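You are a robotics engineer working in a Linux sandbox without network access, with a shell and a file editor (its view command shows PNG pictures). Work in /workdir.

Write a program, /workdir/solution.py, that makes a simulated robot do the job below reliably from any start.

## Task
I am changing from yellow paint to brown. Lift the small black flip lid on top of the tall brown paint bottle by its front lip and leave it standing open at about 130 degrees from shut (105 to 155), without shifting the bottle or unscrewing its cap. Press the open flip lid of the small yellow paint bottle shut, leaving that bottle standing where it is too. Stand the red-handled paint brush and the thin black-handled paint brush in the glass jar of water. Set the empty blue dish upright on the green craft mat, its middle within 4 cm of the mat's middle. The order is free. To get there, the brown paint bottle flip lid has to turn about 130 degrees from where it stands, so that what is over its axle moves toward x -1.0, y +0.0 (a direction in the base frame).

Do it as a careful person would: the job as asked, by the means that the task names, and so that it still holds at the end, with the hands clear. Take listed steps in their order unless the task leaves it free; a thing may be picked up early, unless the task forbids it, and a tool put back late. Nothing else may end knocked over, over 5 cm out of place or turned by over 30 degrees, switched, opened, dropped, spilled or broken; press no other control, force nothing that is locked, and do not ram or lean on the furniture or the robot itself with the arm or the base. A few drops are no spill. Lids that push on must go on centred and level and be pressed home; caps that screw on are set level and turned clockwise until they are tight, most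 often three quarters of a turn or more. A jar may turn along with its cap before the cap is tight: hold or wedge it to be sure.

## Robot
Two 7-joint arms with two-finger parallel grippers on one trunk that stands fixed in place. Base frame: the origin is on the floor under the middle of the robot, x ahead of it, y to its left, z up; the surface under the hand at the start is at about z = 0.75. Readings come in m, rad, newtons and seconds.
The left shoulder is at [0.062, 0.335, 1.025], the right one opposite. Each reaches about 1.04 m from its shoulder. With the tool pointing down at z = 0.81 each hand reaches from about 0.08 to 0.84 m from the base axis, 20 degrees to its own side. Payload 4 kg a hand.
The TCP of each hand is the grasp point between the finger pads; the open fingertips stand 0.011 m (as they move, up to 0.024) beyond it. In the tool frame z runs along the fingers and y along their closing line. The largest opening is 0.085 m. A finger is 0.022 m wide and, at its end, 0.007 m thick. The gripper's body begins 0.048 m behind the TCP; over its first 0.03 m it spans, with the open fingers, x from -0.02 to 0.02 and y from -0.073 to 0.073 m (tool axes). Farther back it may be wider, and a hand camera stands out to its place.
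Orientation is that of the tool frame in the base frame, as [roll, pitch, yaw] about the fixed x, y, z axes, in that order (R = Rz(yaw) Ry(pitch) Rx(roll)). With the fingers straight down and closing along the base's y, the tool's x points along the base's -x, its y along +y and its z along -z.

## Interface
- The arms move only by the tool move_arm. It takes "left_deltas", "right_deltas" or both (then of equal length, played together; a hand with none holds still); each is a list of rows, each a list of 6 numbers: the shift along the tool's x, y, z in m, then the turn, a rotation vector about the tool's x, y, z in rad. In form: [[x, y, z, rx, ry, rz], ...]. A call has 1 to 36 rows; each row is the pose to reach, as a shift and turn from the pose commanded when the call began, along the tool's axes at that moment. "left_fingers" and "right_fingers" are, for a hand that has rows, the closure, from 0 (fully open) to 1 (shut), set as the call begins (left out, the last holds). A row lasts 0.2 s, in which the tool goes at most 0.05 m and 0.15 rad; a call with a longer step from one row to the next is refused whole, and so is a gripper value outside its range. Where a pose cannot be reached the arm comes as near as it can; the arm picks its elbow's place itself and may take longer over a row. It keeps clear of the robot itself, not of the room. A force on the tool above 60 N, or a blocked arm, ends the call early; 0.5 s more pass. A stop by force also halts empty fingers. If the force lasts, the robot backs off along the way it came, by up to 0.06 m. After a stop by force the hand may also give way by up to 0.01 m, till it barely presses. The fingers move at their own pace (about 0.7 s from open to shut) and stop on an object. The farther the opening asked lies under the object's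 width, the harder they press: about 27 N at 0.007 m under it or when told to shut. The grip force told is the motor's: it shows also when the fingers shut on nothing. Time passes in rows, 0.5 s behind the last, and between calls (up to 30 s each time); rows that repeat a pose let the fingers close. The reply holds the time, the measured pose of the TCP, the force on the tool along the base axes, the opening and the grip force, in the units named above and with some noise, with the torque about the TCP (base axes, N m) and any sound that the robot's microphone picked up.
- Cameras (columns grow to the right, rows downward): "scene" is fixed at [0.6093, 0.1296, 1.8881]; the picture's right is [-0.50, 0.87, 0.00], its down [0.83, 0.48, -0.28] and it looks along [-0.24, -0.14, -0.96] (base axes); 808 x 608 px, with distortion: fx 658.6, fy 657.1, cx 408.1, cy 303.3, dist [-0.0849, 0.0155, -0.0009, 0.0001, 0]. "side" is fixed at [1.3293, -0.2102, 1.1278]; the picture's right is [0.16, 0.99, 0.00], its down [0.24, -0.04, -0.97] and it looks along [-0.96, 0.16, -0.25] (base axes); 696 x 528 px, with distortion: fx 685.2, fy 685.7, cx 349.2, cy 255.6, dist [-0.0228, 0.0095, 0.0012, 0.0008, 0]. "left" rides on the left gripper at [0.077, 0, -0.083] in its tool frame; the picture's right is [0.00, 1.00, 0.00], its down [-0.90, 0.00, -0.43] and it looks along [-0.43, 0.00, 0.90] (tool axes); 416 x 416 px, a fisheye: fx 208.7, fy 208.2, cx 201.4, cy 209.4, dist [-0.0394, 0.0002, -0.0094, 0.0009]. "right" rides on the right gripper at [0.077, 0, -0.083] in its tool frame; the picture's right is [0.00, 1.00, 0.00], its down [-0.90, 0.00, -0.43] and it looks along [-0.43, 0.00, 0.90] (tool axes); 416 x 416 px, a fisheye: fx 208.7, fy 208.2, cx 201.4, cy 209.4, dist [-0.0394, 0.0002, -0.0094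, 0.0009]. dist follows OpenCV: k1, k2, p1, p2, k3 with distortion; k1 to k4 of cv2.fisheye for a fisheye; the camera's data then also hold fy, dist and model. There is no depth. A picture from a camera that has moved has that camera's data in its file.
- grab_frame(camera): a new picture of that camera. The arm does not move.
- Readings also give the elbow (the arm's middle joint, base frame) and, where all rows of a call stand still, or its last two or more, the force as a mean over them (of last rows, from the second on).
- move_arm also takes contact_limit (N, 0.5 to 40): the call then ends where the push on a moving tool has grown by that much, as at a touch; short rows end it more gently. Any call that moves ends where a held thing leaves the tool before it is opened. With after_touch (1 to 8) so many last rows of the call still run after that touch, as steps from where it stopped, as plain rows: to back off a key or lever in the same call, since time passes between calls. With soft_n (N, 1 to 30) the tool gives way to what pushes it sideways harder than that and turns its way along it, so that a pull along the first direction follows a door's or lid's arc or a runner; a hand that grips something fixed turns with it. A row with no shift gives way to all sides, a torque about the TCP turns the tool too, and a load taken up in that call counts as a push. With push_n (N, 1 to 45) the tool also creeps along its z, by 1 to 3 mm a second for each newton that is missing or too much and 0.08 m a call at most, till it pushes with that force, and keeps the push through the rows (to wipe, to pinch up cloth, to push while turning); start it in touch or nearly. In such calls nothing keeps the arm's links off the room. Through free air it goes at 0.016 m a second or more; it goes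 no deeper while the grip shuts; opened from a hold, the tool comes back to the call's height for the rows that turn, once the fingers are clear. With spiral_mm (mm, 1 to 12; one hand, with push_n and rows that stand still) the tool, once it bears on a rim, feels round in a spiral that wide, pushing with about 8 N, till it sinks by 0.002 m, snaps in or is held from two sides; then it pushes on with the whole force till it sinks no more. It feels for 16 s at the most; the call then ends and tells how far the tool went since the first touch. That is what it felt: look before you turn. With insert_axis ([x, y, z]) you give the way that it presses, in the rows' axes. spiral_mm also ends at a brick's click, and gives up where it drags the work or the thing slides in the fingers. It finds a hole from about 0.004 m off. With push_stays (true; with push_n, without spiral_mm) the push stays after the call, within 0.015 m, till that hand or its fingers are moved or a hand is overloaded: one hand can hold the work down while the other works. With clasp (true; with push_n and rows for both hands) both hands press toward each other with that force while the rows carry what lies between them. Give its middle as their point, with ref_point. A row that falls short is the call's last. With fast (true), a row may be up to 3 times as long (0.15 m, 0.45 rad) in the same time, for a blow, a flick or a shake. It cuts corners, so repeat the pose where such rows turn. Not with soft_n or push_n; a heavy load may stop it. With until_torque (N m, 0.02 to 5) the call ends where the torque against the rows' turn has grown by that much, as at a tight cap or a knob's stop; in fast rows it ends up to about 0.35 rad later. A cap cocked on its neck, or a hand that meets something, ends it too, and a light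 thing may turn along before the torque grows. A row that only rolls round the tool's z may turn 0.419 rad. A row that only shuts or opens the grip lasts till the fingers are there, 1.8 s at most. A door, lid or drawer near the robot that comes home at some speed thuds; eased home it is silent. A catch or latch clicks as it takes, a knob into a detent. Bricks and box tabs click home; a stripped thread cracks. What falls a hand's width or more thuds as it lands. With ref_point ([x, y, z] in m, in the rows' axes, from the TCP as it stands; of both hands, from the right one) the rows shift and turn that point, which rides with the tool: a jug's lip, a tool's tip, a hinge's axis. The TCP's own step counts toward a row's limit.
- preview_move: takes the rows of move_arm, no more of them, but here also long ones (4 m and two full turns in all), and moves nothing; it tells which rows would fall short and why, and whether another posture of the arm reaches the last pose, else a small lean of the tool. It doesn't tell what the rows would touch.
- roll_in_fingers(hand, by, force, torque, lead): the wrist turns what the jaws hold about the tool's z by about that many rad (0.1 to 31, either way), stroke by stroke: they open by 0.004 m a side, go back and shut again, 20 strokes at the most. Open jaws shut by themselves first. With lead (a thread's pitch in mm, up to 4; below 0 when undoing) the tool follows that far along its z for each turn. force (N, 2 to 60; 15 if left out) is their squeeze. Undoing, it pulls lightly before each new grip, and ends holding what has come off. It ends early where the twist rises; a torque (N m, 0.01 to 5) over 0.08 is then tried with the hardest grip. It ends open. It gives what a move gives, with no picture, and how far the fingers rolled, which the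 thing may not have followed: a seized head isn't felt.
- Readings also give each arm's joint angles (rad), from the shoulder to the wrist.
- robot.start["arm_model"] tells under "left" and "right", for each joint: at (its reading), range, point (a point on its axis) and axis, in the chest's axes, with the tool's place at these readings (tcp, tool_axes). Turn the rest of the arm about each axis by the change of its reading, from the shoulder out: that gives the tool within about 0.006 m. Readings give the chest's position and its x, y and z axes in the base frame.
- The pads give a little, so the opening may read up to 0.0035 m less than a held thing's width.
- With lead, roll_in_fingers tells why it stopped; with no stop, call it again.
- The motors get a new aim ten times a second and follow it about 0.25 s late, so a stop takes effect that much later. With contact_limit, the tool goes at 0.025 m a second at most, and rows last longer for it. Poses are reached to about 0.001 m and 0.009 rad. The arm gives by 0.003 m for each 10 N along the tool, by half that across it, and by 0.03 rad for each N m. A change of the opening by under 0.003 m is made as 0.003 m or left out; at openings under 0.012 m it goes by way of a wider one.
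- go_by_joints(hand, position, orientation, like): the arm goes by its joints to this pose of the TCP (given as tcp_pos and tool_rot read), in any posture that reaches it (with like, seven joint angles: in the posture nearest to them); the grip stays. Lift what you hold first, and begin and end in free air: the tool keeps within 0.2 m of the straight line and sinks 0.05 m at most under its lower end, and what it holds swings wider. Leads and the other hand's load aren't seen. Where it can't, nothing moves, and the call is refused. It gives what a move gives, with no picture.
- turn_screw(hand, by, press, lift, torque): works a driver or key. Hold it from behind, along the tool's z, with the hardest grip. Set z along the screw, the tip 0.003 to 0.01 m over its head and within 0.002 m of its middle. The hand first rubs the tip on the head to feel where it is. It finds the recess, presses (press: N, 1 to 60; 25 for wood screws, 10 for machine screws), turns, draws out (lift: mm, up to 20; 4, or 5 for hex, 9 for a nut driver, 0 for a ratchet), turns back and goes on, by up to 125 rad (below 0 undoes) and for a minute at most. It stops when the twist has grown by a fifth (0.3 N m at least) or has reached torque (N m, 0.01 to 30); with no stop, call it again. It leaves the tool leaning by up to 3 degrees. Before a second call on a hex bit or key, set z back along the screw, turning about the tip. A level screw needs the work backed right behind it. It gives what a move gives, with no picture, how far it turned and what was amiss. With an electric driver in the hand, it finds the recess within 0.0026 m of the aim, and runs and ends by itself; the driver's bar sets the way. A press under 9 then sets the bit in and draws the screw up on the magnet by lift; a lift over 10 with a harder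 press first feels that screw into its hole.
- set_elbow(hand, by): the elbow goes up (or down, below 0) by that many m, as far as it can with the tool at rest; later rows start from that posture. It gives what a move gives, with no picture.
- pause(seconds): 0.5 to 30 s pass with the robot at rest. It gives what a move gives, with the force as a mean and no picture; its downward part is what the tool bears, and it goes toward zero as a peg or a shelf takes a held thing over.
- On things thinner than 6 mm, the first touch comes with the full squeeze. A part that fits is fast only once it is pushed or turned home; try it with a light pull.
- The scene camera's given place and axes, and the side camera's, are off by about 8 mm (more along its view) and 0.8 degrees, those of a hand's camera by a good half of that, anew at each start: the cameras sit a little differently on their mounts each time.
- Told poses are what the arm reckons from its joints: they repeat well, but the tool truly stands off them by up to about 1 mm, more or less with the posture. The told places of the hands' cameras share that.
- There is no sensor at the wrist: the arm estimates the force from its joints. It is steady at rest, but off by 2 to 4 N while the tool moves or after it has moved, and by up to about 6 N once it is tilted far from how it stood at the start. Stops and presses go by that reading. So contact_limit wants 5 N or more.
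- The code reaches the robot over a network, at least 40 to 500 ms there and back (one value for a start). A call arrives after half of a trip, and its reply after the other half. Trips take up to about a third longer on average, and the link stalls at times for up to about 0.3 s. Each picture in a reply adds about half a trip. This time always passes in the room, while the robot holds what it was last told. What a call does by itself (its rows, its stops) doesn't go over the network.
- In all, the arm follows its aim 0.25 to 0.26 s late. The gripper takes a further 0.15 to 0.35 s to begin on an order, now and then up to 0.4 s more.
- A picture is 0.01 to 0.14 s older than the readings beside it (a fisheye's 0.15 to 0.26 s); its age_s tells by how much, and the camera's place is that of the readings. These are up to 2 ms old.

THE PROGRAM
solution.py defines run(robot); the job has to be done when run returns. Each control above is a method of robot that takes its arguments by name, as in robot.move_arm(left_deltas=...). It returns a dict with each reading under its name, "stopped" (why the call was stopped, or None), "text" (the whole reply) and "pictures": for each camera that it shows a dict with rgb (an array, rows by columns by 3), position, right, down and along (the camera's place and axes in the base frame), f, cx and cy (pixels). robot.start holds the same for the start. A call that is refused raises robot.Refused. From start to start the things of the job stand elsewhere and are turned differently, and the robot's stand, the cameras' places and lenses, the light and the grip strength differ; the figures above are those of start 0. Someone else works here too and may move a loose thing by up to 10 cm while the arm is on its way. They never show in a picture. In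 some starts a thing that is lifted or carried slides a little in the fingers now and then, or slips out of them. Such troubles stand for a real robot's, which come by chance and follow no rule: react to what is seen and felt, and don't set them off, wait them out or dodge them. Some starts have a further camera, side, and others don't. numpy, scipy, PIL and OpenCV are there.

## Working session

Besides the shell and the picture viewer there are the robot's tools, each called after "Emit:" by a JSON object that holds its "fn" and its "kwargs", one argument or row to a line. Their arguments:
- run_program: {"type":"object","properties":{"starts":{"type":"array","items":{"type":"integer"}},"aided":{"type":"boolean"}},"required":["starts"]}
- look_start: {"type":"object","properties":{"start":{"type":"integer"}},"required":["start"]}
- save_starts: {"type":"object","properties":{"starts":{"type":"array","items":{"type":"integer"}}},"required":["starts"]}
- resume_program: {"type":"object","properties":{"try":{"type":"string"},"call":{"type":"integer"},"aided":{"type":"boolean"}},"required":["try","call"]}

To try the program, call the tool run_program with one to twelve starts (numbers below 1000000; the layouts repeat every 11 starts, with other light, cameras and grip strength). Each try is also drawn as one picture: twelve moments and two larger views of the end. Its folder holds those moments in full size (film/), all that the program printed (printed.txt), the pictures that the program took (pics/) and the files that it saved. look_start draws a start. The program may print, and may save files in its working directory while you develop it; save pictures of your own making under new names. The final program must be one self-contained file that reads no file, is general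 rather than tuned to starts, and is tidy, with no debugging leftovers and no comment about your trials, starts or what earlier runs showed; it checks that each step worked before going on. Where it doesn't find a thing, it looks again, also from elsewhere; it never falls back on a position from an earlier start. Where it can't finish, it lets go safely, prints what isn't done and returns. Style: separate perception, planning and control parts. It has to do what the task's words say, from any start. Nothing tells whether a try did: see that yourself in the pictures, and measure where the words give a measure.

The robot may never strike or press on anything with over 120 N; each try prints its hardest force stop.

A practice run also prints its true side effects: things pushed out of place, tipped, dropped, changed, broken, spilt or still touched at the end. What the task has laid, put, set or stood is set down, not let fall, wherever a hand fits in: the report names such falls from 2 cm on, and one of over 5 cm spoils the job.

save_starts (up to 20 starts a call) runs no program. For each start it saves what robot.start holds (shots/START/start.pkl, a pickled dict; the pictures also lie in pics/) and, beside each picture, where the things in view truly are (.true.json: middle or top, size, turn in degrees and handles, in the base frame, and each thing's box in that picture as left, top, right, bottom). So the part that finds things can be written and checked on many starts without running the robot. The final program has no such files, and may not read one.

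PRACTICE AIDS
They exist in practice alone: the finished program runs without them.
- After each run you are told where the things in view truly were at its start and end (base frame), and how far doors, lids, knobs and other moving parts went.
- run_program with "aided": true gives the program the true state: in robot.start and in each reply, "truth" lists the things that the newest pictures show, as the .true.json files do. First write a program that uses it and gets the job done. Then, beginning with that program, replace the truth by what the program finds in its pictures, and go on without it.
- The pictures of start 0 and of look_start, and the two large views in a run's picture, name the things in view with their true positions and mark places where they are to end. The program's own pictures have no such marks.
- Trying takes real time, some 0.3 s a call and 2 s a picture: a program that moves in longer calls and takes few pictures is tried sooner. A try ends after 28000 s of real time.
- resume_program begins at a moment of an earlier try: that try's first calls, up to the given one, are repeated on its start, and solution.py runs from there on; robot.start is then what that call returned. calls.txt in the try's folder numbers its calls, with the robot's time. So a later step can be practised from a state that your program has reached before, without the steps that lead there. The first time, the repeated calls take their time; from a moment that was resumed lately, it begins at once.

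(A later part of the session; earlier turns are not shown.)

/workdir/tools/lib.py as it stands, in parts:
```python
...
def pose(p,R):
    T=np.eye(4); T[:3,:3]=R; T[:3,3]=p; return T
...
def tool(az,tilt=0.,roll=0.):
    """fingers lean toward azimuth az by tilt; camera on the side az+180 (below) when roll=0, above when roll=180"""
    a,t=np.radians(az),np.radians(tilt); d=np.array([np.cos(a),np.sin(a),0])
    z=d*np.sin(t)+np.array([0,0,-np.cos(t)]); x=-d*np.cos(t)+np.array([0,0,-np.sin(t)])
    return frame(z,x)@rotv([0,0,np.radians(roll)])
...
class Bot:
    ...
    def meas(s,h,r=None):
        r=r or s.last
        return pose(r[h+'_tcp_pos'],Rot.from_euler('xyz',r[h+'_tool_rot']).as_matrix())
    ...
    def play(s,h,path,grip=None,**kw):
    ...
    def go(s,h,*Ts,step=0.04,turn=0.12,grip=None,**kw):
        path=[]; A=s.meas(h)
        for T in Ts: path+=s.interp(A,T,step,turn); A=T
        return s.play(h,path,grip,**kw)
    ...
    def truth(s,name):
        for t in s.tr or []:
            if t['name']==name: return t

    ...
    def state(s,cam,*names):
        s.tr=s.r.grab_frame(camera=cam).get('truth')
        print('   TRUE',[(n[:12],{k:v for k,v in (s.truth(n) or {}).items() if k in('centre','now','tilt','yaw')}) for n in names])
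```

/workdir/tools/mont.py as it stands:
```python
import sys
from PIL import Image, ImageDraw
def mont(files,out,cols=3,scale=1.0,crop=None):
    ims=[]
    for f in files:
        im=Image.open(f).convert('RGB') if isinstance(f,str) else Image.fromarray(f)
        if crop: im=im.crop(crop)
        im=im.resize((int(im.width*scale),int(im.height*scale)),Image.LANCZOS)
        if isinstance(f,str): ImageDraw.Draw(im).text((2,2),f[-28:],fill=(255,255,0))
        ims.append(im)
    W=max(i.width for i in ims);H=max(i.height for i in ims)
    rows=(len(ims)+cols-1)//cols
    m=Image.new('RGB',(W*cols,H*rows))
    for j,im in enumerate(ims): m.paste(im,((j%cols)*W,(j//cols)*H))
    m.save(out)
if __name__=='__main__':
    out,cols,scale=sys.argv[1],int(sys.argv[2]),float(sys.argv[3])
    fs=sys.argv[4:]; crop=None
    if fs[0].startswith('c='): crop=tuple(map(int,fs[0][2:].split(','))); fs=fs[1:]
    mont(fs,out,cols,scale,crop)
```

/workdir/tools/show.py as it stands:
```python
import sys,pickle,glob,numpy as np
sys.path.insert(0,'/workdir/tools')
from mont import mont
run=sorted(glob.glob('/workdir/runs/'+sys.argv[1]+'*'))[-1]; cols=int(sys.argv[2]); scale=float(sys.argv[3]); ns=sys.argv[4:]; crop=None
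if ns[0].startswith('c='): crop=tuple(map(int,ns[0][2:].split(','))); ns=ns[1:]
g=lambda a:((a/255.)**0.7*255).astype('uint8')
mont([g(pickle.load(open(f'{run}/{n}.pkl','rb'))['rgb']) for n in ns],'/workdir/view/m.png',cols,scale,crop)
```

```bash
cd /workdir; grep -v Warn runs/007_start0/printed.txt | cut -c1-230 | head -42; F="flat paint brush"; R="round paint brush"; python3 tools/show.py 007 4 1 "${F}1" "${F}2" "${F}3" "${F}4" "${F}5" "${F}7" x1 x2 x3 x4 "${R}1" "${R}3"
```

```text
jump left t10.6 [0.4999, 0.0501, 1.0502] [0.333, 0.59, 0.529, 1.834, 1.696, -1.597, -0.745] None
left t13.4 [ 0.5999 -0.1007  0.8811] err [-0.1 -0.7  1.1] 0.004 F [-2.7, -0.7, -3.1] w 0.0851 0.1 
right t16.8 [ 0.5641 -0.3285  0.8965] err [ 0.1 -0.2 -0.1] 0.006 F [0.2, 0.8, -0.3] w 0.014 0.2 
right t18.2 [ 0.5641 -0.3281  0.7966] err [0.1 0.2 0. ] 0.005 F [0.4, 1.2, -0.3] w 0.014 0.2 
right t21.4 [ 0.564  -0.3285  0.7768] err [ 0.  -0.2  3.2] 0.005 F [0.0, -0.3, 0.8] w 0.014 0.2 ['stopped in row 12 (right hand): the force on the tool change']
  tip z [ 0.56408687 -0.32814458  0.75021982]
right t23.9 [ 0.5641 -0.3284  0.7768] err [ 0.1  0.1 -0.4] 0.000 F [0.2, -0.2, 0.2] w 0.0069 26.5 
right t25.5 [ 0.5637 -0.3285  0.7971] err [-0.4 -0.1  0.3] 0.001 F [-1.0, -0.6, -1.1] w 0.0069 26.2 
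loc [ 0.12497968 -0.00036772  0.08293222]
right t27.1 [ 0.5647 -0.3277  0.961 ] err [  0.6   0.7 -35.8] 0.002 F [-0.3, 0.3, -0.6] w 0.0 20.2 ['heard: thud', 'stopped in row 5 (right hand): the held thing left the tool;']
right t30.6 [ 0.3986 -0.3412  1.0241] err [0.5 0.9 0.1] 0.007 F [0.1, -0.8, -1.4] w 0.0 20.1 
   TRUE [('flat paint b', {'centre': [0.571, -0.293, 0.754], 'yaw': -179.0, 'tilt': 90})]
right t34.3 [ 0.3973 -0.3423  0.9106] err [-0.8 -0.2 -0.3] 0.005 F [0.3, -1.0, -1.0] w 0.0 20.6 
   TRUE [('flat paint b', {'centre': [0.571, -0.293, 0.754], 'yaw': -179.0, 'tilt': 90}), ('brush water ', {'centre': [0.41, -0.329, 0.797], 'yaw': 6.0, 'tilt': 0})]
right t36.2 [ 0.3981 -0.3422  0.9022] err [ 0.  -0.1  0.3] 0.005 F [-1.0, -1.3, -1.4] w 0.0 20.5 
   TRUE [('flat paint b', {'centre': [0.571, -0.293, 0.754], 'yaw': -179.0, 'tilt': 90}), ('brush water ', {'centre': [0.41, -0.329, 0.797], 'yaw': 6.0, 'tilt': 0})]
right t38.5 [ 0.3981 -0.3418  0.9026] err [0.  0.4 0.4] 0.004 F [-1.2, -1.6, -1.5] w 0.026 0.0 
   TRUE [('flat paint b', {'centre': [0.571, -0.293, 0.754], 'yaw': -179.0, 'tilt': 90}), ('brush water ', {'centre': [0.41, -0.329, 0.797], 'yaw': 6.0, 'tilt': 0})]
right t40.4 [ 0.4457 -0.3147  0.9607] err [ 0.2 -0.1 -0.4] 0.002 F [-0.2, -0.4, -0.9] w 0.026 0.0 
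   TRUE [('flat paint b', {'centre': [0.571, -0.293, 0.754], 'yaw': -179.0, 'tilt': 90}), ('brush water ', {'centre': [0.41, -0.329, 0.797], 'yaw': 6.0, 'tilt': 0})]
right t42.3 [ 0.4456 -0.3146  1.0411] err [-0.1  0.1  0.4] 0.002 F [-0.4, -0.5, -1.8] w 0.026 0.1 
right t45.1 [ 0.6799 -0.228   0.8932] err [ 0.4  0.  -1. ] 0.002 F [-0.1, 0.0, -0.4] w 0.0147 0.1 
right t46.4 [ 0.6784 -0.2286  0.7939] err [-1.1 -0.6 -0.3] 0.005 F [0.0, -1.8, -0.1] w 0.0147 0.0 
right t49.9 [ 0.6797 -0.2278  0.7743] err [0.2 0.2 3.1] 0.004 F [-1.3, -0.3, 0.0] w 0.0147 0.0 ['stopped in row 12 (right hand): the force on the tool change']
  tip z [ 0.67968566 -0.22779995  0.7501    ]
right t52.4 [ 0.6798 -0.2277  0.7744] err [ 0.1  0.1 -0.3] 0.000 F [-0.9, -0.4, -0.5] w 0.0069 27.2 
right t54.0 [ 0.6797 -0.2281  0.7947] err [-0.1 -0.4  0.3] 0.000 F [-0.9, -0.5, -2.6] w 0.0069 26.4 
right t55.2 [ 0.68   -0.2878  0.7943] err [ 0.2 -0.1 -0.1] 0.004 F [0.5, 0.0, -0.6] w 0.0069 26.6 
right t57.4 [ 0.7925 -0.2875  0.792 ] err [-2.3  0.2 -0.4] 0.013 F [0.1, -0.6, -0.8] w 0.0069 26.2 
right t58.6 [ 0.7622 -0.2506  0.7936] err [ 2.2 -0.6  1.2] 0.009 F [0.1, 0.1, 1.0] w 0.0069 26.6 
right t61.2 [ 0.7606 -0.2492  0.7744] err [0.6 0.8 4. ] 0.008 F [0.0, -0.6, 1.3] w 0.0069 26.2 ['stopped in row 8 (right hand): the force on the tool changed']
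right t63.0 [ 0.7606 -0.2491  0.7745] err [0.  0.1 0.1] 0.000 F [0.1, -0.5, 1.0] w 0.0168 0.0 
right t64.1 [ 0.7601 -0.2495  0.8538] err [-0.5 -0.4 -0.7] 0.003 F [1.4, -0.3, -0.7] w 0.0168 0.1 
   TRUE [('round paint ', {'centre': [0.76, -0.297, 0.754], 'yaw': 180.0, 'tilt': 89})]
right t65.6 [ 0.7598 -0.3375  0.8968] err [-0.2  0.1  0.6] 0.007 F [0.7, 0.5, -0.3] w 0.02 0.0 
right t67.0 [ 0.7598 -0.3382  0.7952] err [-0.2 -0.6 -1. ] 0.008 F [1.2, -0.3, -1.6] w 0.02 0.0 
right t70.3 [ 0.7605 -0.3374  0.7761] err [0.5 0.2 2.9] 0.004 F [0.3, 0.4, 0.9] w 0.02 0.1 ['stopped in row 11 (right hand): the force on the tool change']
  tip z [ 0.76051523 -0.34186135  0.74989435]
right t72.8 [ 0.7605 -0.3373  0.7763] err [ 0.   0.1 -0.2] 0.004 F [0.3, 0.0, 0.6] w 0.0055 25.1 
right t74.4 [ 0.7602 -0.3372  0.7967] err [-0.3  0.1  0.4] 0.002 F [-0.2, -0.1, -0.7] w 0.0055 25.1 
loc [ 0.12018587 -0.00083173  0.0550481 ]
right t76.2 [ 0.7601 -0.3372  0.9292] err [ -0.4   0.1 -67.1] 0.002 F [-0.3, 0.7, -1.3] w 0.0 21.4 ['right hand out of reach, approached as far as the arm can: r', 'heard: thud', 'stopped in row 4 (right hand): the held thing left
```

View /workdir/view/m.png

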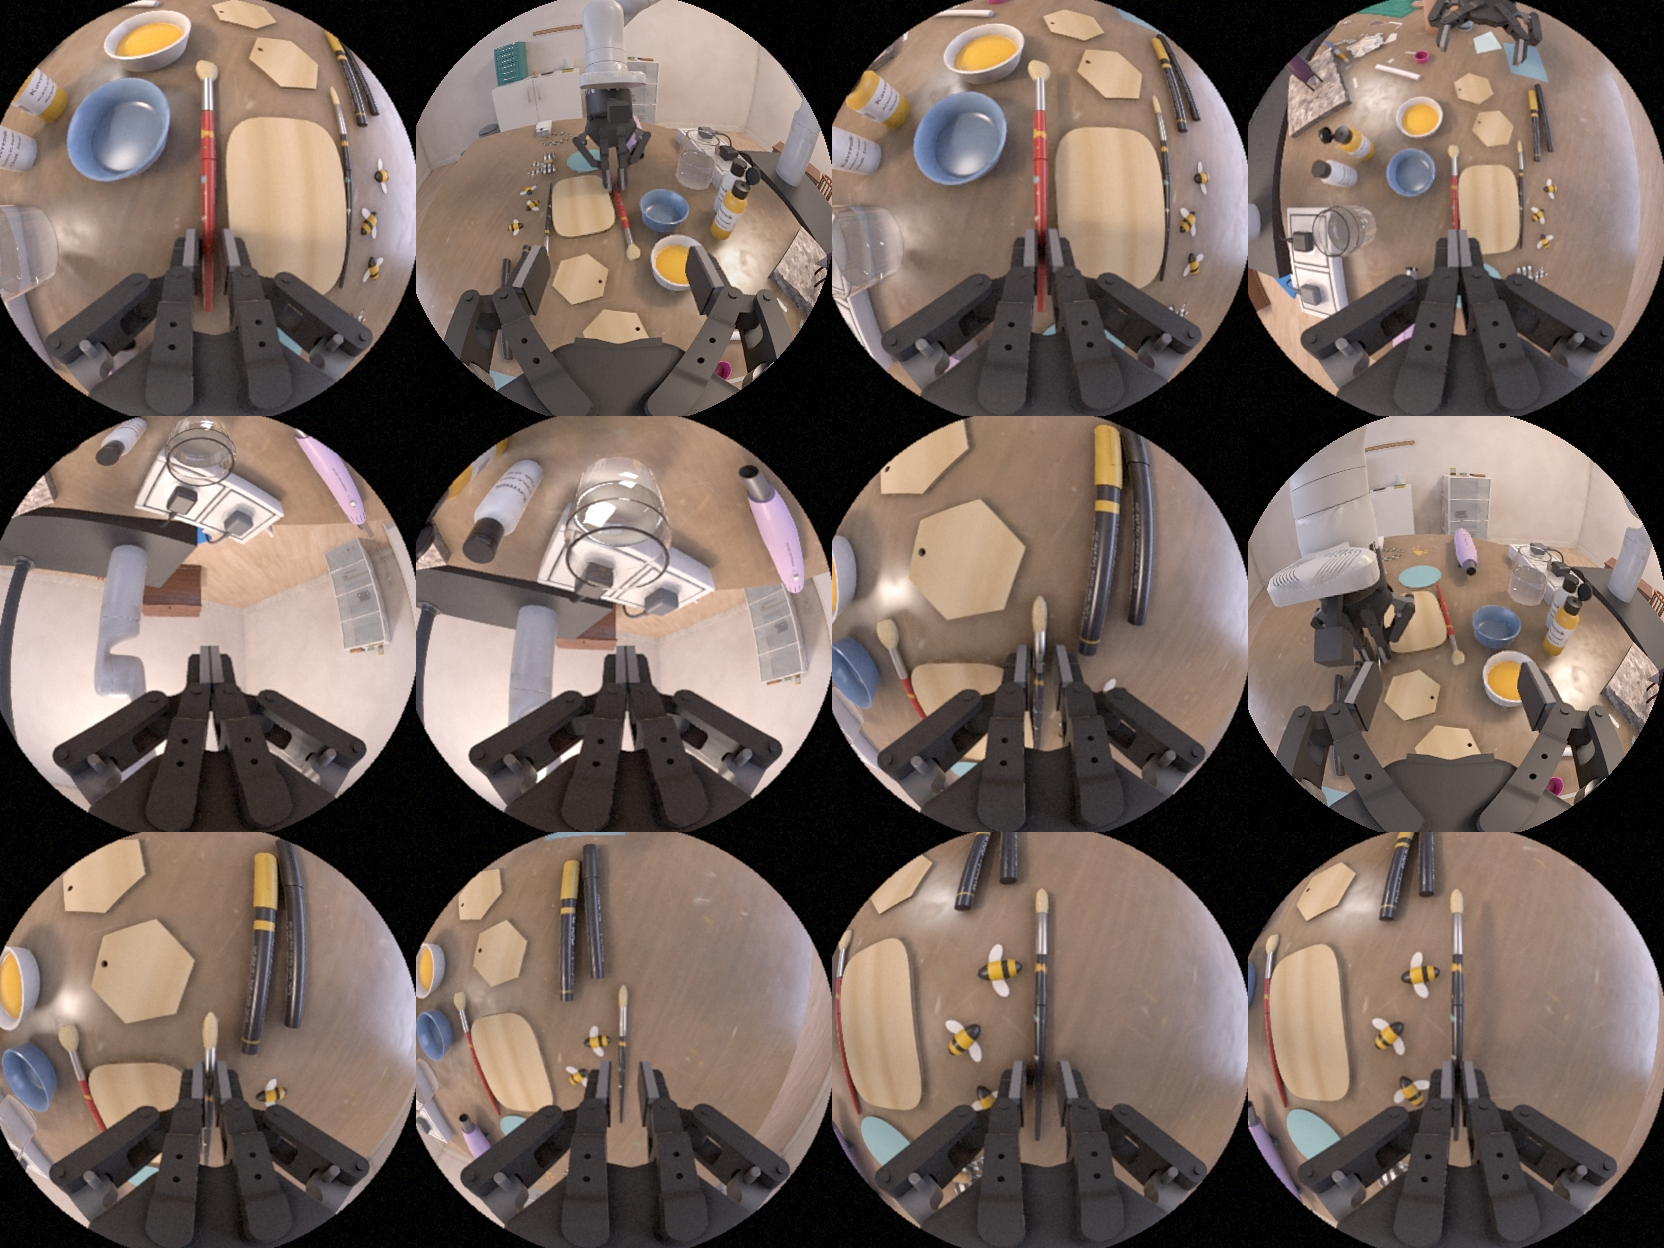

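```bash
cd /workdir; cat > /tmp/e6.py <<'E'
def run(robot):
    b=Bot(robot); h='right'
    up=np.array([0,0,1.]); name='flat paint brush'
    def at(p,R,loc): return pose(np.asarray(p)-R@np.array(loc),R)
    def pick(p,az,tilt,w):
        R=tool(az,tilt,180); loc=[-0.011 if tilt else 0,0,0.0242]
        b.go(h,at(p+up*0.06,R,loc),at(p+up*0.02,R,loc),grip=1-w/0.085)
        b.go(h,at(p-up*0.003,R,loc),step=0.003,contact_limit=5); T=b.meas(h)
        b.play(h,[T]*6,grip=1); return b.meas(h)
    def raised(T,z): A=T.copy(); A[2,3]+=z; return A
    b.go(h,pose([0.564,-0.32,0.95],tool(90,0,180)))
    for tilt in (0,25):
        b.state(h,name); c=np.array(b.truth(name)['centre'])
        T=pick(np.array([c[0],c[1]-0.045,0.75]),90,tilt,0.014)
        b.go(h,raised(T,0.04),step=0.005);b.state(h,name)
        b.play(h,[b.meas(h)]*25);b.state(h,name)
        for z in (0.08,0.12,0.16,0.2):
            b.go(h,raised(T,z),step=0.01);b.state(h,name)
        b.go(h,raised(T,0.1),step=0.04);b.go(h,raised(T,0.2),step=0.04);b.state(h,name)
        b.go(h,raised(T,0.03),step=0.02); b.go(h,raised(T,-0.002),step=0.003,contact_limit=5); b.play(h,[b.meas(h)]*4,grip=0.83);b.go(h,raised(T,0.1))
E
cat tools/lib.py tools/kin.py /tmp/e6.py > solution.py
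```

```text
(no output)
```

Emit:
{"fn": "run_program", "kwargs": {
  "starts": [0,11],
  "aided": true
}}

```text
start 0: the program ran to its end; ended at 68 s after 47 calls; force stops 0; side effects: none; picture: runs/008_start0/film.png
truly, at the start (base frame, m): brown paint bottle flip lid middle [0.537, 0.101, 0.9], turned to -0.0 degrees (shut 0.0, open 165.0); flat paint brush middle [0.564, -0.275, 0.754], turned -180.0 degrees; brush water jar middle [0.41, -0.329, 0.797], turned 6.0 degrees; round paint brush middle [0.679, -0.275, 0.754], turned -179.0 degrees; blue mixing dish middle [0.505, -0.245, 0.764], turned 90.0 degrees; green craft mat middle [0.403, 0.301, 0.751], turned 145.0 degrees; yellow paint bottle flip lid middle [0.403, -0.203, 0.855], turned to 100.0 degrees (shut 0.0, open 165.0); brown paint bottle cap middle [0.537, 0.101, 0.889], turned 90.0 degrees; brown paint bottle middle [0.537, 0.101, 0.821], turned 90.0 degrees; decoupage glue bottle flip lid middle [0.596, 0.11, 0.842], turned to -0.0 degrees (shut 0.0, open 165.0); decoupage glue bottle cap middle [0.595, 0.11, 0.832], turned 98.0 degrees; white paint bottle flip lid middle [0.391, -0.245, 0.846], turned to -0.0 degrees (shut 0.0, open 165.0); loaded glue stick middle [0.237, 0.011, 0.881], slid to 0.0 (shut 0.0, open 0.055); white paint bottle cap middle [0.39, -0.245, 0.835], turned 75.0 degrees; yellow paint bottle cap middle [0.42, -0.2, 0.835], turned 100.0 degrees; decoupage glue bottle middle [0.595, 0.11, 0.793], turned 98.0 degrees
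truly, at the end (base frame, m): brown paint bottle flip lid middle [0.537, 0.101, 0.9], turned to -0.0 degrees (shut 0.0, open 165.0); flat paint brush middle [0.566, -0.274, 0.754], turned -180.0 degrees; brush water jar middle [0.41, -0.329, 0.797], turned 6.0 degrees; round paint brush middle [0.679, -0.275, 0.754], turned -179.0 degrees; blue mixing dish middle [0.505, -0.245, 0.764], turned 90.0 degrees; green craft mat middle [0.403, 0.301, 0.751], turned 145.0 degrees; yellow paint bottle flip lid middle [0.403, -0.203, 0.855], turned to 100.0 degrees (shut 0.0, open 165.0); wooden plaque middle [0.627, -0.3, 0.753], turned 94.0 degrees; teal wooden round middle [0.605, -0.43, 0.752], turned 90.0 degrees; wooden bee middle [0.71, -0.31, 0.753], turned 40.0 degrees; white paint bottle flip lid middle [0.391, -0.245, 0.846], turned to -0.0 degrees (shut 0.0, open 165.0); yellow paint bottle cap middle [0.42, -0.2, 0.835], turned 100.0 degrees; white paint bottle cap middle [0.39, -0.245, 0.835], turned 75.0 degrees; wooden bee middle [0.725, -0.355, 0.753], turned 120.0 degrees; yellow paint bottle middle [0.42, -0.2, 0.794], turned 100.0 degrees; yellow paint dish middle [0.515, -0.155, 0.764], turned 90.0 degrees
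truly, parts that move: brown paint bottle flip lid turns from 0 (shut) to 165 (open) degrees: -0 at the start, -0 to -0 on the way, -0 at the end; yellow paint bottle flip lid turns from 0 (shut) to 165 (open) degrees: 100 at the start, 100 to 100 on the way, 100 at the end; decoupage glue bottle flip lid turns from 0 (shut) to 165 (open) degrees: -0 at the start, -0 to -0 on the way, -0 at the end; white paint bottle flip lid turns from 0 (shut) to 165 (open) degrees: -0 at the start, -0 to -0 on the way, -0 at the end; loaded glue stick slides from 0 (shut) to 55 (open) mm: 0 at the start, 0 to 0 on the way, 0 at the end
(right hand): the force on the tool change']
right t34.5 [ 0.5643 -0.3214  0.7746] err [0.  0.1 0.1] 0.000 F [-0.3, -1.5, 0.9] w 0.0147 0.1 
right t35.9 [ 0.5642 -0.322   0.8746] err [ 0.  -0.7  0. ] 0.002 F [-0.7, -1.5, -0.4] w 0.0147 0.0 
   TRUE [('flat paint b', {'centre': [0.565, -0.275, 0.754], 'yaw': -180.0, 'tilt': 90})]
right t37.8 [ 0.5649 -0.3199  0.7956] err [-0.1  0.4 -1. ] 0.005 F [0.4, 0.1, 0.5] w 0.0147 0.0 
right t40.5 [ 0.565  -0.32    0.7765] err [0.  0.3 2.9] 0.004 F [-0.4, -0.3, 0.3] w 0.0147 0.0 ['stopped in row 8 (right hand): the force on the tool changed']
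right t42.7 [ 0.565  -0.32    0.7765] err [0. 0. 0.] 0.002 F [-0.3, -0.3, -0.1] w 0.0071 26.9 
right t45.1 [ 0.5646 -0.3202  0.8171] err [-0.4 -0.2  0.6] 0.002 F [0.6, 0.0, -0.8] w 0.0071 27.0 
   TRUE [('flat paint b', {'centre': [0.565, -0.276, 0.795], 'yaw': -180.0, 'tilt': 90})]
right t50.8 [ 0.5645 -0.3201  0.8168] err [-0.1  0.1 -0.3] 0.000 F [0.5, -0.1, -0.8] w 0.0071 26.8 
   TRUE [('flat paint b', {'centre': [0.565, -0.276, 0.795], 'yaw': -180.0, 'tilt': 90})]
right t52.4 [ 0.565  -0.3202  0.8566] err [ 0.  -0.2  0.1] 0.006 F [-0.3, 0.5, -0.1] w 0.0071 26.8 
   TRUE [('flat paint b', {'centre': [0.566, -0.276, 0.835], 'yaw': -180.0, 'tilt': 89})]
right t53.9 [ 0.5648 -0.3209  0.896 ] err [-0.2 -0.9 -0.5] 0.006 F [-0.4, 0.4, -1.6] w 0.0071 26.8 
   TRUE [('flat paint b', {'centre': [0.565, -0.276, 0.874], 'yaw': -180.0, 'tilt': 89})]
right t55.7 [ 0.5651 -0.3192  0.9365] err [0.1 0.8 0. ] 0.004 F [-0.1, 0.8, -1.1] w 0.0071 26.5 
   TRUE [('flat paint b', {'centre': [0.565, -0.274, 0.914], 'yaw': -180.0, 'tilt': 90})]
right t57.4 [ 0.5641 -0.3205  0.9768] err [-0.9 -0.5  0.3] 0.008 F [0.3, 0.5, -1.1] w 0.0071 26.0 
   TRUE [('flat paint b', {'centre': [0.565, -0.276, 0.955], 'yaw': -179.0, 'tilt': 90})]
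right t58.8 [ 0.5661 -0.319   0.8763] err [ 1.1  1.  -0.2] 0.006 F [1.0, 0.6, 1.2] w 0.0071 27.3 
right t60.0 [ 0.5642 -0.3201  0.9768] err [-0.8 -0.1  0.3] 0.005 F [0.3, -0.4, -1.3] w 0.0071 26.7 
   TRUE [('flat paint b', {'centre': [0.565, -0.275, 0.955], 'yaw': -180.0, 'tilt': 89})]
right t62.5 [ 0.5651 -0.3197  0.8055] err [ 0.1  0.3 -1. ] 0.010 F [-0.7, 0.8, 0.2] w 0.0069 27.2 
right t65.3 [ 0.5651 -0.3207  0.7765] err [ 0.1 -0.7  2. ] 0.002 F [-0.9, 1.1, 3.5] w 0.0069 26.8 
right t67.1 [ 0.5661 -0.321   0.7766] err [ 1.  -0.3  0.1] 0.002 F [1.4, 1.2, 2.6] w 0.0147 0.1 
right t68.3 [ 0.5645 -0.3204  0.8761] err [-0.5 -0.4 -0.4] 0.005 F [0.0, -0.7, -0.5] w 0.0147 0.1

start 11: the program ran to its end; ended at 77 s after 47 calls; force stops 0; side effects: none; picture: runs/008_start11/film.png
truly, at the start (base frame, m): brown paint bottle flip lid middle [0.537, 0.101, 0.9], turned to -0.0 degrees (shut 0.0, open 165.0); flat paint brush middle [0.564, -0.275, 0.754], turned -180.0 degrees; brush water jar middle [0.41, -0.329, 0.797], turned 6.0 degrees; round paint brush middle [0.679, -0.275, 0.754], turned -179.0 degrees; blue mixing dish middle [0.505, -0.245, 0.764], turned 90.0 degrees; green craft mat middle [0.403, 0.301, 0.751], turned 145.0 degrees; yellow paint bottle flip lid middle [0.403, -0.203, 0.855], turned to 100.0 degrees (shut 0.0, open 165.0); white paint bottle flip lid middle [0.391, -0.245, 0.846], turned to -0.0 degrees (shut 0.0, open 165.0); white paint bottle cap middle [0.39, -0.245, 0.835], turned 75.0 degrees; yellow paint bottle cap middle [0.42, -0.2, 0.835], turned 100.0 degrees; loaded glue stick middle [0.237, 0.011, 0.881], slid to 0.0 (shut 0.0, open 0.055); brown paint bottle cap middle [0.537, 0.101, 0.889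], turned 90.0 degrees; white paint bottle middle [0.39, -0.245, 0.794], turned 75.0 degrees; yellow paint bottle middle [0.42, -0.2, 0.794], turned 100.0 degrees; glue gun plug middle [0.312, -0.352, 0.789], turned 90.0 degrees; hot glue gun middle [0.254, -0.006, 0.827], turned 90.0 degrees
truly, at the end (base frame, m): brown paint bottle flip lid middle [0.537, 0.101, 0.9], turned to -0.0 degrees (shut 0.0, open 165.0); flat paint brush middle [0.564, -0.272, 0.754], turned -180.0 degrees; brush water jar middle [0.41, -0.329, 0.797], turned 6.0 degrees; round paint brush middle [0.679, -0.275, 0.754], turned -179.0 degrees; blue mixing dish middle [0.505, -0.245, 0.764], turned 90.0 degrees; green craft mat middle [0.403, 0.301, 0.751], turned 145.0 degrees; yellow paint bottle flip lid middle [0.403, -0.203, 0.855], turned to 100.0 degrees (shut 0.0, open 165.0); wooden plaque middle [0.627, -0.3, 0.753], turned 94.0 degrees; teal wooden round middle [0.605, -0.43, 0.752], turned 90.0 degrees; white paint bottle flip lid middle [0.391, -0.245, 0.846], turned to -0.0 degrees (shut 0.0, open 165.0); yellow paint bottle cap middle [0.42, -0.2, 0.835], turned 100.0 degrees; wooden bee middle [0.71, -0.31, 0.753], turned 40.0 degrees; white paint bottle cap middle [0.39, -0.245, 0.835], turned 75.0 degrees; wooden bee middle [0.725, -0.355, 0.753], turned 120.0 degrees; yellow paint bottle middle [0.42, -0.2, 0.794], turned 100.0 degrees; yellow paint dish middle [0.515, -0.155, 0.764], turned 90.0 degrees
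truly, parts that move: brown paint bottle flip lid turns from 0 (shut) to 165 (open) degrees: -0 at the start, -0 to -0 on the way, -0 at the end; yellow paint bottle flip lid turns from 0 (shut) to 165 (open) degrees: 100 at the start, 100 to 100 on the way, 100 at the end; white paint bottle flip lid turns from 0 (shut) to 165 (open) degrees: -0 at the start, -0 to -0 on the way, -0 at the end; loaded glue stick slides from 0 (shut) to 55 (open) mm: 0 at the start, 0 to 0 on the way, 0 at the end
[ 0.5641 -0.3206  0.7744] err [0.  0.1 0.2] 0.000 F [0.1, -0.8, 0.7] w 0.0141 0.1 
right t40.1 [ 0.5635 -0.3212  0.8743] err [-0.2 -0.6 -0.2] 0.002 F [-1.8, -1.0, -0.4] w 0.0141 0.0 
   TRUE [('flat paint b', {'centre': [0.564, -0.274, 0.754], 'yaw': -180.0, 'tilt': 90})]
right t42.4 [ 0.563  -0.3188  0.797 ] err [-1.   0.5  0.4] 0.004 F [0.6, -0.5, 0.3] w 0.0141 0.0 
right t45.0 [ 0.5639 -0.319   0.7768] err [-0.1  0.3  3.2] 0.003 F [0.6, -0.4, 0.7] w 0.0141 0.2 ['stopped in row 8 (right hand): the force on the tool changed']
right t47.7 [ 0.564  -0.319   0.7769] err [0.1 0.  0.1] 0.002 F [0.9, -0.3, 0.1] w 0.0071 21.7 
right t50.2 [ 0.5648 -0.3199  0.8165] err [ 0.8 -0.9 -0.4] 0.000 F [1.5, 0.3, 0.1] w 0.0071 21.7 
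   TRUE [('flat paint b', {'centre': [0.564, -0.274, 0.794], 'yaw': -180.0, 'tilt': 90})]
right t56.3 [ 0.564  -0.3194  0.8167] err [-0.8  0.5  0.2] 0.000 F [1.6, 0.0, -2.5] w 0.0071 21.7 
   TRUE [('flat paint b', {'centre': [0.564, -0.274, 0.794], 'yaw': -180.0, 'tilt': 90})]
right t58.4 [ 0.5638 -0.319   0.8576] err [-0.2  0.   0.7] 0.000 F [0.5, 0.0, -0.4] w 0.0071 21.7 
   TRUE [('flat paint b', {'centre': [0.564, -0.273, 0.835], 'yaw': -180.0, 'tilt': 90})]
right t60.5 [ 0.564  -0.3191  0.8962] err [ 0.  -0.1 -0.7] 0.000 F [1.0, -2.0, -0.9] w 0.0071 22.2 
   TRUE [('flat paint b', {'centre': [0.564, -0.274, 0.874], 'yaw': -180.0, 'tilt': 90})]
right t62.6 [ 0.5646 -0.3185  0.937 ] err [0.6 0.5 0.1] 0.000 F [0.5, 1.0, -0.7] w 0.0071 21.9 
   TRUE [('flat paint b', {'centre': [0.564, -0.273, 0.914], 'yaw': -180.0, 'tilt': 90})]
right t64.5 [ 0.5637 -0.3189  0.9772] err [-0.3  0.1  0.3] 0.000 F [3.1, 0.1, -1.2] w 0.0071 21.9 
   TRUE [('flat paint b', {'centre': [0.564, -0.274, 0.954], 'yaw': -180.0, 'tilt': 90})]
right t66.1 [ 0.5641 -0.3192  0.8761] err [ 0.1 -0.2 -0.8] 0.004 F [0.6, 0.1, 0.7] w 0.0071 22.2 
right t67.4 [ 0.5643 -0.3187  0.978 ] err [0.3 0.3 1.1] 0.004 F [0.2, 0.6, -1.1] w 0.0071 22.2 
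   TRUE [('flat paint b', {'centre': [0.564, -0.272, 0.954], 'yaw': 180.0, 'tilt': 91})]
right t70.3 [ 0.5629 -0.3183  0.806 ] err [-1.1  0.7 -0.9] 0.002 F [-0.3, -1.7, -0.4] w 0.0067 21.7 
right t73.5 [ 0.5638 -0.319   0.7767] err [-0.2  0.   1.8] 0.002 F [2.9, 0.8, 1.5] w 0.0067 21.9 ['stopped in row 11 (right hand): the force on the tool change']
right t75.4 [ 0.5638 -0.319   0.7768] err [0.  0.  0.1] 0.000 F [2.9, 0.5, 1.2] w 0.0147 0.0 
right t76.8 [ 0.5641 -0.3197  0.8777] err [ 0.1 -0.7  0.8] 0.009 F [-0.9, -0.6, -0.6] w 0.0147 0.1
```

```bash
cd /workdir; for d in runs/008* runs/009*; do echo $d; grep -v Warn $d/printed.txt | sed 's/err.*F \[/F [/' | cut -c1-170 ; done
```

```text
runs/008_start0
right t3.4 [ 0.5643 -0.3201  0.9497] F [0.5, -0.3, -0.1] w 0.0851 0.1 
   TRUE [('flat paint b', {'centre': [0.564, -0.275, 0.754], 'yaw': -180.0, 'tilt': 90})]
right t5.1 [ 0.5635 -0.3207  0.7948] F [-0.4, -0.2, 0.0] w 0.014 0.1 
right t7.5 [ 0.5642 -0.3212  0.7746] F [-0.6, -0.6, 0.9] w 0.014 0.1 ['stopped in row 8 (right hand): the force on the tool changed']
right t9.7 [ 0.5642 -0.3213  0.7746] F [-0.4, -0.6, 0.2] w 0.0071 26.9 
right t12.1 [ 0.5645 -0.3206  0.8149] F [-0.1, -0.7, -1.9] w 0.0071 26.9 
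   TRUE [('flat paint b', {'centre': [0.565, -0.274, 0.795], 'yaw': -180.0, 'tilt': 90})]
right t17.9 [ 0.5645 -0.3207  0.8144] F [-0.2, -0.6, -1.9] w 0.0071 27.1 
   TRUE [('flat paint b', {'centre': [0.565, -0.274, 0.794], 'yaw': -180.0, 'tilt': 90})]
right t19.6 [ 0.5641 -0.3212  0.8552] F [-0.8, -1.6, -0.5] w 0.0071 27.2 
   TRUE [('flat paint b', {'centre': [0.565, -0.275, 0.835], 'yaw': -180.0, 'tilt': 90})]
right t21.1 [ 0.5641 -0.3216  0.894 ] F [0.3, -0.5, -0.4] w 0.0071 26.8 
   TRUE [('flat paint b', {'centre': [0.565, -0.275, 0.874], 'yaw': 180.0, 'tilt': 90})]
right t22.9 [ 0.5644 -0.3215  0.9353] F [-0.2, 0.1, -1.2] w 0.0071 26.6 
   TRUE [('flat paint b', {'centre': [0.565, -0.275, 0.915], 'yaw': 180.0, 'tilt': 90})]
right t24.4 [ 0.5643 -0.3209  0.9741] F [0.4, -1.5, -0.4] w 0.0071 26.4 
   TRUE [('flat paint b', {'centre': [0.565, -0.275, 0.954], 'yaw': -180.0, 'tilt': 90})]
right t25.8 [ 0.564  -0.3208  0.874 ] F [-0.2, -0.4, 0.3] w 0.0071 27.0 
right t27.0 [ 0.5643 -0.3216  0.9748] F [0.1, -0.5, -1.3] w 0.0071 27.2 
   TRUE [('flat paint b', {'centre': [0.565, -0.275, 0.955], 'yaw': -180.0, 'tilt': 90})]
right t29.6 [ 0.5648 -0.3215  0.8048] F [1.1, -0.3, 0.3] w 0.0071 26.5 
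right t32.7 [ 0.5643 -0.3215  0.7745] F [-0.2, -1.8, 1.1] w 0.0071 27.0 ['stopped in row 11 (right hand): the force on the tool change']
right t34.5 [ 0.5643 -0.3214  0.7746] F [-0.3, -1.5, 0.9] w 0.0147 0.1 
right t35.9 [ 0.5642 -0.322   0.8746] F [-0.7, -1.5, -0.4] w 0.0147 0.0 
   TRUE [('flat paint b', {'centre': [0.565, -0.275, 0.754], 'yaw': -180.0, 'tilt': 90})]
right t37.8 [ 0.5649 -0.3199  0.7956] F [0.4, 0.1, 0.5] w 0.0147 0.0 
right t40.5 [ 0.565  -0.32    0.7765] F [-0.4, -0.3, 0.3] w 0.0147 0.0 ['stopped in row 8 (right hand): the force on the tool changed']
right t42.7 [ 0.565  -0.32    0.7765] F [-0.3, -0.3, -0.1] w 0.0071 26.9 
right t45.1 [ 0.5646 -0.3202  0.8171] F [0.6, 0.0, -0.8] w 0.0071 27.0 
   TRUE [('flat paint b', {'centre': [0.565, -0.276, 0.795], 'yaw': -180.0, 'tilt': 90})]
right t50.8 [ 0.5645 -0.3201  0.8168] F [0.5, -0.1, -0.8] w 0.0071 26.8 
   TRUE [('flat paint b', {'centre': [0.565, -0.276, 0.795], 'yaw': -180.0, 'tilt': 90})]
right t52.4 [ 0.565  -0.3202  0.8566] F [-0.3, 0.5, -0.1] w 0.0071 26.8 
   TRUE [('flat paint b', {'centre': [0.566, -0.276, 0.835], 'yaw': -180.0, 'tilt': 89})]
right t53.9 [ 0.5648 -0.3209  0.896 ] F [-0.4, 0.4, -1.6] w 0.0071 26.8 
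   TRUE [('flat paint b', {'centre': [0.565, -0.276, 0.874], 'yaw': -180.0, 'tilt': 89})]
right t55.7 [ 0.5651 -0.3192  0.9365] F [-0.1, 0.8, -1.1] w 0.0071 26.5 
   TRUE [('flat paint b', {'centre': [0.565, -0.274, 0.914], 'yaw': -180.0, 'tilt': 90})]
right t57.4 [ 0.5641 -0.3205  0.9768] F [0.3, 0.5, -1.1] w 0.0071 26.0 
   TRUE [('flat paint b', {'centre': [0.565, -0.276, 0.955], 'yaw': -179.0, 'tilt': 90})]
right t58.8 [ 0.5661 -0.319   0.8763] F [1.0, 0.6, 1.2] w 0.0071 27.3 
right t60.0 [ 0.5642 -0.3201  0.9768] F [0.3, -0.4, -1.3] w 0.0071 26.7 
   TRUE [('flat paint b', {'centre': [0.565, -0.275, 0.955], 'yaw': -180.0, 'tilt': 89})]
right t62.5 [ 0.5651 -0.3197  0.8055] F [-0.7, 0.8, 0.2] w 0.0069 27.2 
right t65.3 [ 0.5651 -0.3207  0.7765] F [-0.9, 1.1, 3.5] w 0.0069 26.8 
right t67.1 [ 0.5661 -0.321   0.7766] F [1.4, 1.2, 2.6] w 0.0147 0.1 
right t68.3 [ 0.5645 -0.3204  0.8761] F [0.0, -0.7, -0.5] w 0.0147 0.1 
runs/008_start11
right t3.5 [ 0.5642 -0.32    0.9496] F [-0.2, -2.3, -0.3] w 0.0853 0.1 
   TRUE [('flat paint b', {'centre': [0.564, -0.275, 0.754], 'yaw': -180.0, 'tilt': 90})]
right t5.5 [ 0.5638 -0.3189  0.7947] F [-0.5, -0.5, 2.4] w 0.0145 0.2 
right t8.3 [ 0.564  -0.3198  0.7745] F [-0.5, -1.9, 1.2] w 0.0145 0.1 ['stopped in row 8 (right hand): the force on the tool changed']
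right t10.7 [ 0.5637 -0.3206  0.7745] F [-1.3, -0.6, -0.7] w 0.0071 22.0 
right t13.3 [ 0.5634 -0.3198  0.8141] F [0.5, -1.2, 0.0] w 0.0071 21.7 
   TRUE [('flat paint b', {'centre': [0.563, -0.274, 0.794], 'yaw': 180.0, 'tilt': 90})]
right t19.4 [ 0.5635 -0.3198  0.814 ] F [0.5, -1.1, 0.0] w 0.0071 22.3 
   TRUE [('flat paint b', {'centre': [0.563, -0.274, 0.794], 'yaw': -180.0, 'tilt': 90})]
right t21.5 [ 0.5633 -0.3213  0.8545] F [-0.2, -1.5, -0.6] w 0.0071 21.3 
   TRUE [('flat paint b', {'centre': [0.563, -0.275, 0.834], 'yaw': -180.0, 'tilt': 90})]
right t23.6 [ 0.5638 -0.3207  0.895 ] F [-0.3, 0.2, -1.8] w 0.0071 21.5 
   TRUE [('flat paint b', {'centre': [0.564, -0.275, 0.875], 'yaw': -180.0, 'tilt': 90})]
right t25.5 [ 0.564  -0.3202  0.9352] F [-1.2, 0.3, -1.4] w 0.0071 21.7 
   TRUE [('flat paint b', {'centre': [0.564, -0.274, 0.914], 'yaw': -180.0, 'tilt': 90})]
right t27.4 [ 0.5631 -0.3197  0.9743] F [0.1, 0.6, 0.0] w 0.0071 22.1 
   TRUE [('flat paint b', {'centre': [0.563, -0.274, 0.954], 'yaw': -180.0, 'tilt': 90})]
right t29.1 [ 0.565  -0.321   0.8735] F [-0.4, -0.4, 0.3] w 0.0071 22.3 
right t30.6 [ 0.563  -0.3205  0.9751] F [0.2, -1.2, 0.5] w 0.0071 21.9 
   TRUE [('flat paint b', {'centre': [0.563, -0.275, 0.955], 'yaw': -180.0, 'tilt': 90})]
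right t33.4 [ 0.5636 -0.3211  0.8043] F [0.8, 1.6, 1.1] w 0.0071 22.3 
right t36.7 [ 0.5641 -0.3207  0.7742] F [0.2, -1.1, 0.9] w 0.0071 21.6 ['stopped in row 11 (right hand): the force on the tool change']
right t38.6 [ 0.5641 -0.3206  0.7744] F [0.1, -0.8, 0.7] w 0.0141 0.1 
right t40.1 [ 0.5635 -0.3212  0.8743] F [-1.8, -1.0, -0.4] w 0.0141 0.0 
   TRUE [('flat paint b', {'centre': [0.564, -0.274, 0.754], 'yaw': -180.0, 'tilt': 90})]
right t42.4 [ 0.563  -0.3188  0.797 ] F [0.6, -0.5, 0.3] w 0.0141 0.0 
right t45.0 [ 0.5639 -0.319   0.7768] F [0.6, -0.4, 0.7] w 0.0141 0.2 ['stopped in row 8 (right hand): the force on the tool changed']
right t47.7 [ 0.564  -0.319   0.7769] F [0.9, -0.3, 0.1] w 0.0071 21.7 
right t50.2 [ 0.5648 -0.3199  0.8165] F [1.5, 0.3, 0.1] w 0.0071 21.7 
   TRUE [('flat paint b', {'centre': [0.564, -0.274, 0.794], 'yaw': -180.0, 'tilt': 90})]
right t56.3 [ 0.564  -0.3194  0.8167] F [1.6, 0.0, -2.5] w 0.0071 21.7 
   TRUE [('flat paint b', {'centre': [0.564, -0.274, 0.794], 'yaw': -180.0, 'tilt': 90})]
right t58.4 [ 0.5638 -0.319   0.8576] F [0.5, 0.0, -0.4] w 0.0071 21.7 
   TRUE [('flat paint b', {'centre': [0.564, -0.273, 0.835], 'yaw': -180.0, 'tilt': 90})]
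right t60.5 [ 0.564  -0.3191  0.8962] F [1.0, -2.0, -0.9] w 0.0071 22.2 
   TRUE [('flat paint b', {'centre': [0.564, -0.274, 0.874], 'yaw': -180.0, 'tilt': 90})]
right t62.6 [ 0.5646 -0.3185  0.937 ] F [0.5, 1.0, -0.7] w 0.0071 21.9 
   TRUE [('flat paint b', {'centre': [0.564, -0.273, 0.914], 'yaw': -180.0, 'tilt': 90})]
right t64.5 [ 0.5637 -0.3189  0.9772] F [3.1, 0.1, -1.2] w 0.0071 21.9 
   TRUE [('flat paint b', {'centre': [0.564, -0.274, 0.954], 'yaw': -180.0, 'tilt': 90})]
right t66.1 [ 0.5641 -0.3192  0.8761] F [0.6, 0.1, 0.7] w 0.0071 22.2 
right t67.4 [ 0.5643 -0.3187  0.978 ] F [0.2, 0.6, -1.1] w 0.0071 22.2 
   TRUE [('flat paint b', {'centre': [0.564, -0.272, 0.954], 'yaw': 180.0, 'tilt': 91})]
right t70.3 [ 0.5629 -0.3183  0.806 ] F [-0.3, -1.7, -0.4] w 0.0067 21.7 
right t73.5 [ 0.5638 -0.319   0.7767] F [2.9, 0.8, 1.5] w 0.0067 21.9 ['stopped in row 11 (right hand): the force on the tool change']
right t75.4 [ 0.5638 -0.319   0.7768] F [2.9, 0.5, 1.2] w 0.0147 0.0 
right t76.8 [ 0.5641 -0.3197  0.8777] F [-0.9, -0.6, -0.6] w 0.0147 0.1 
runs/009*grep: runs/009*/printed.txt: No such file or directory
```

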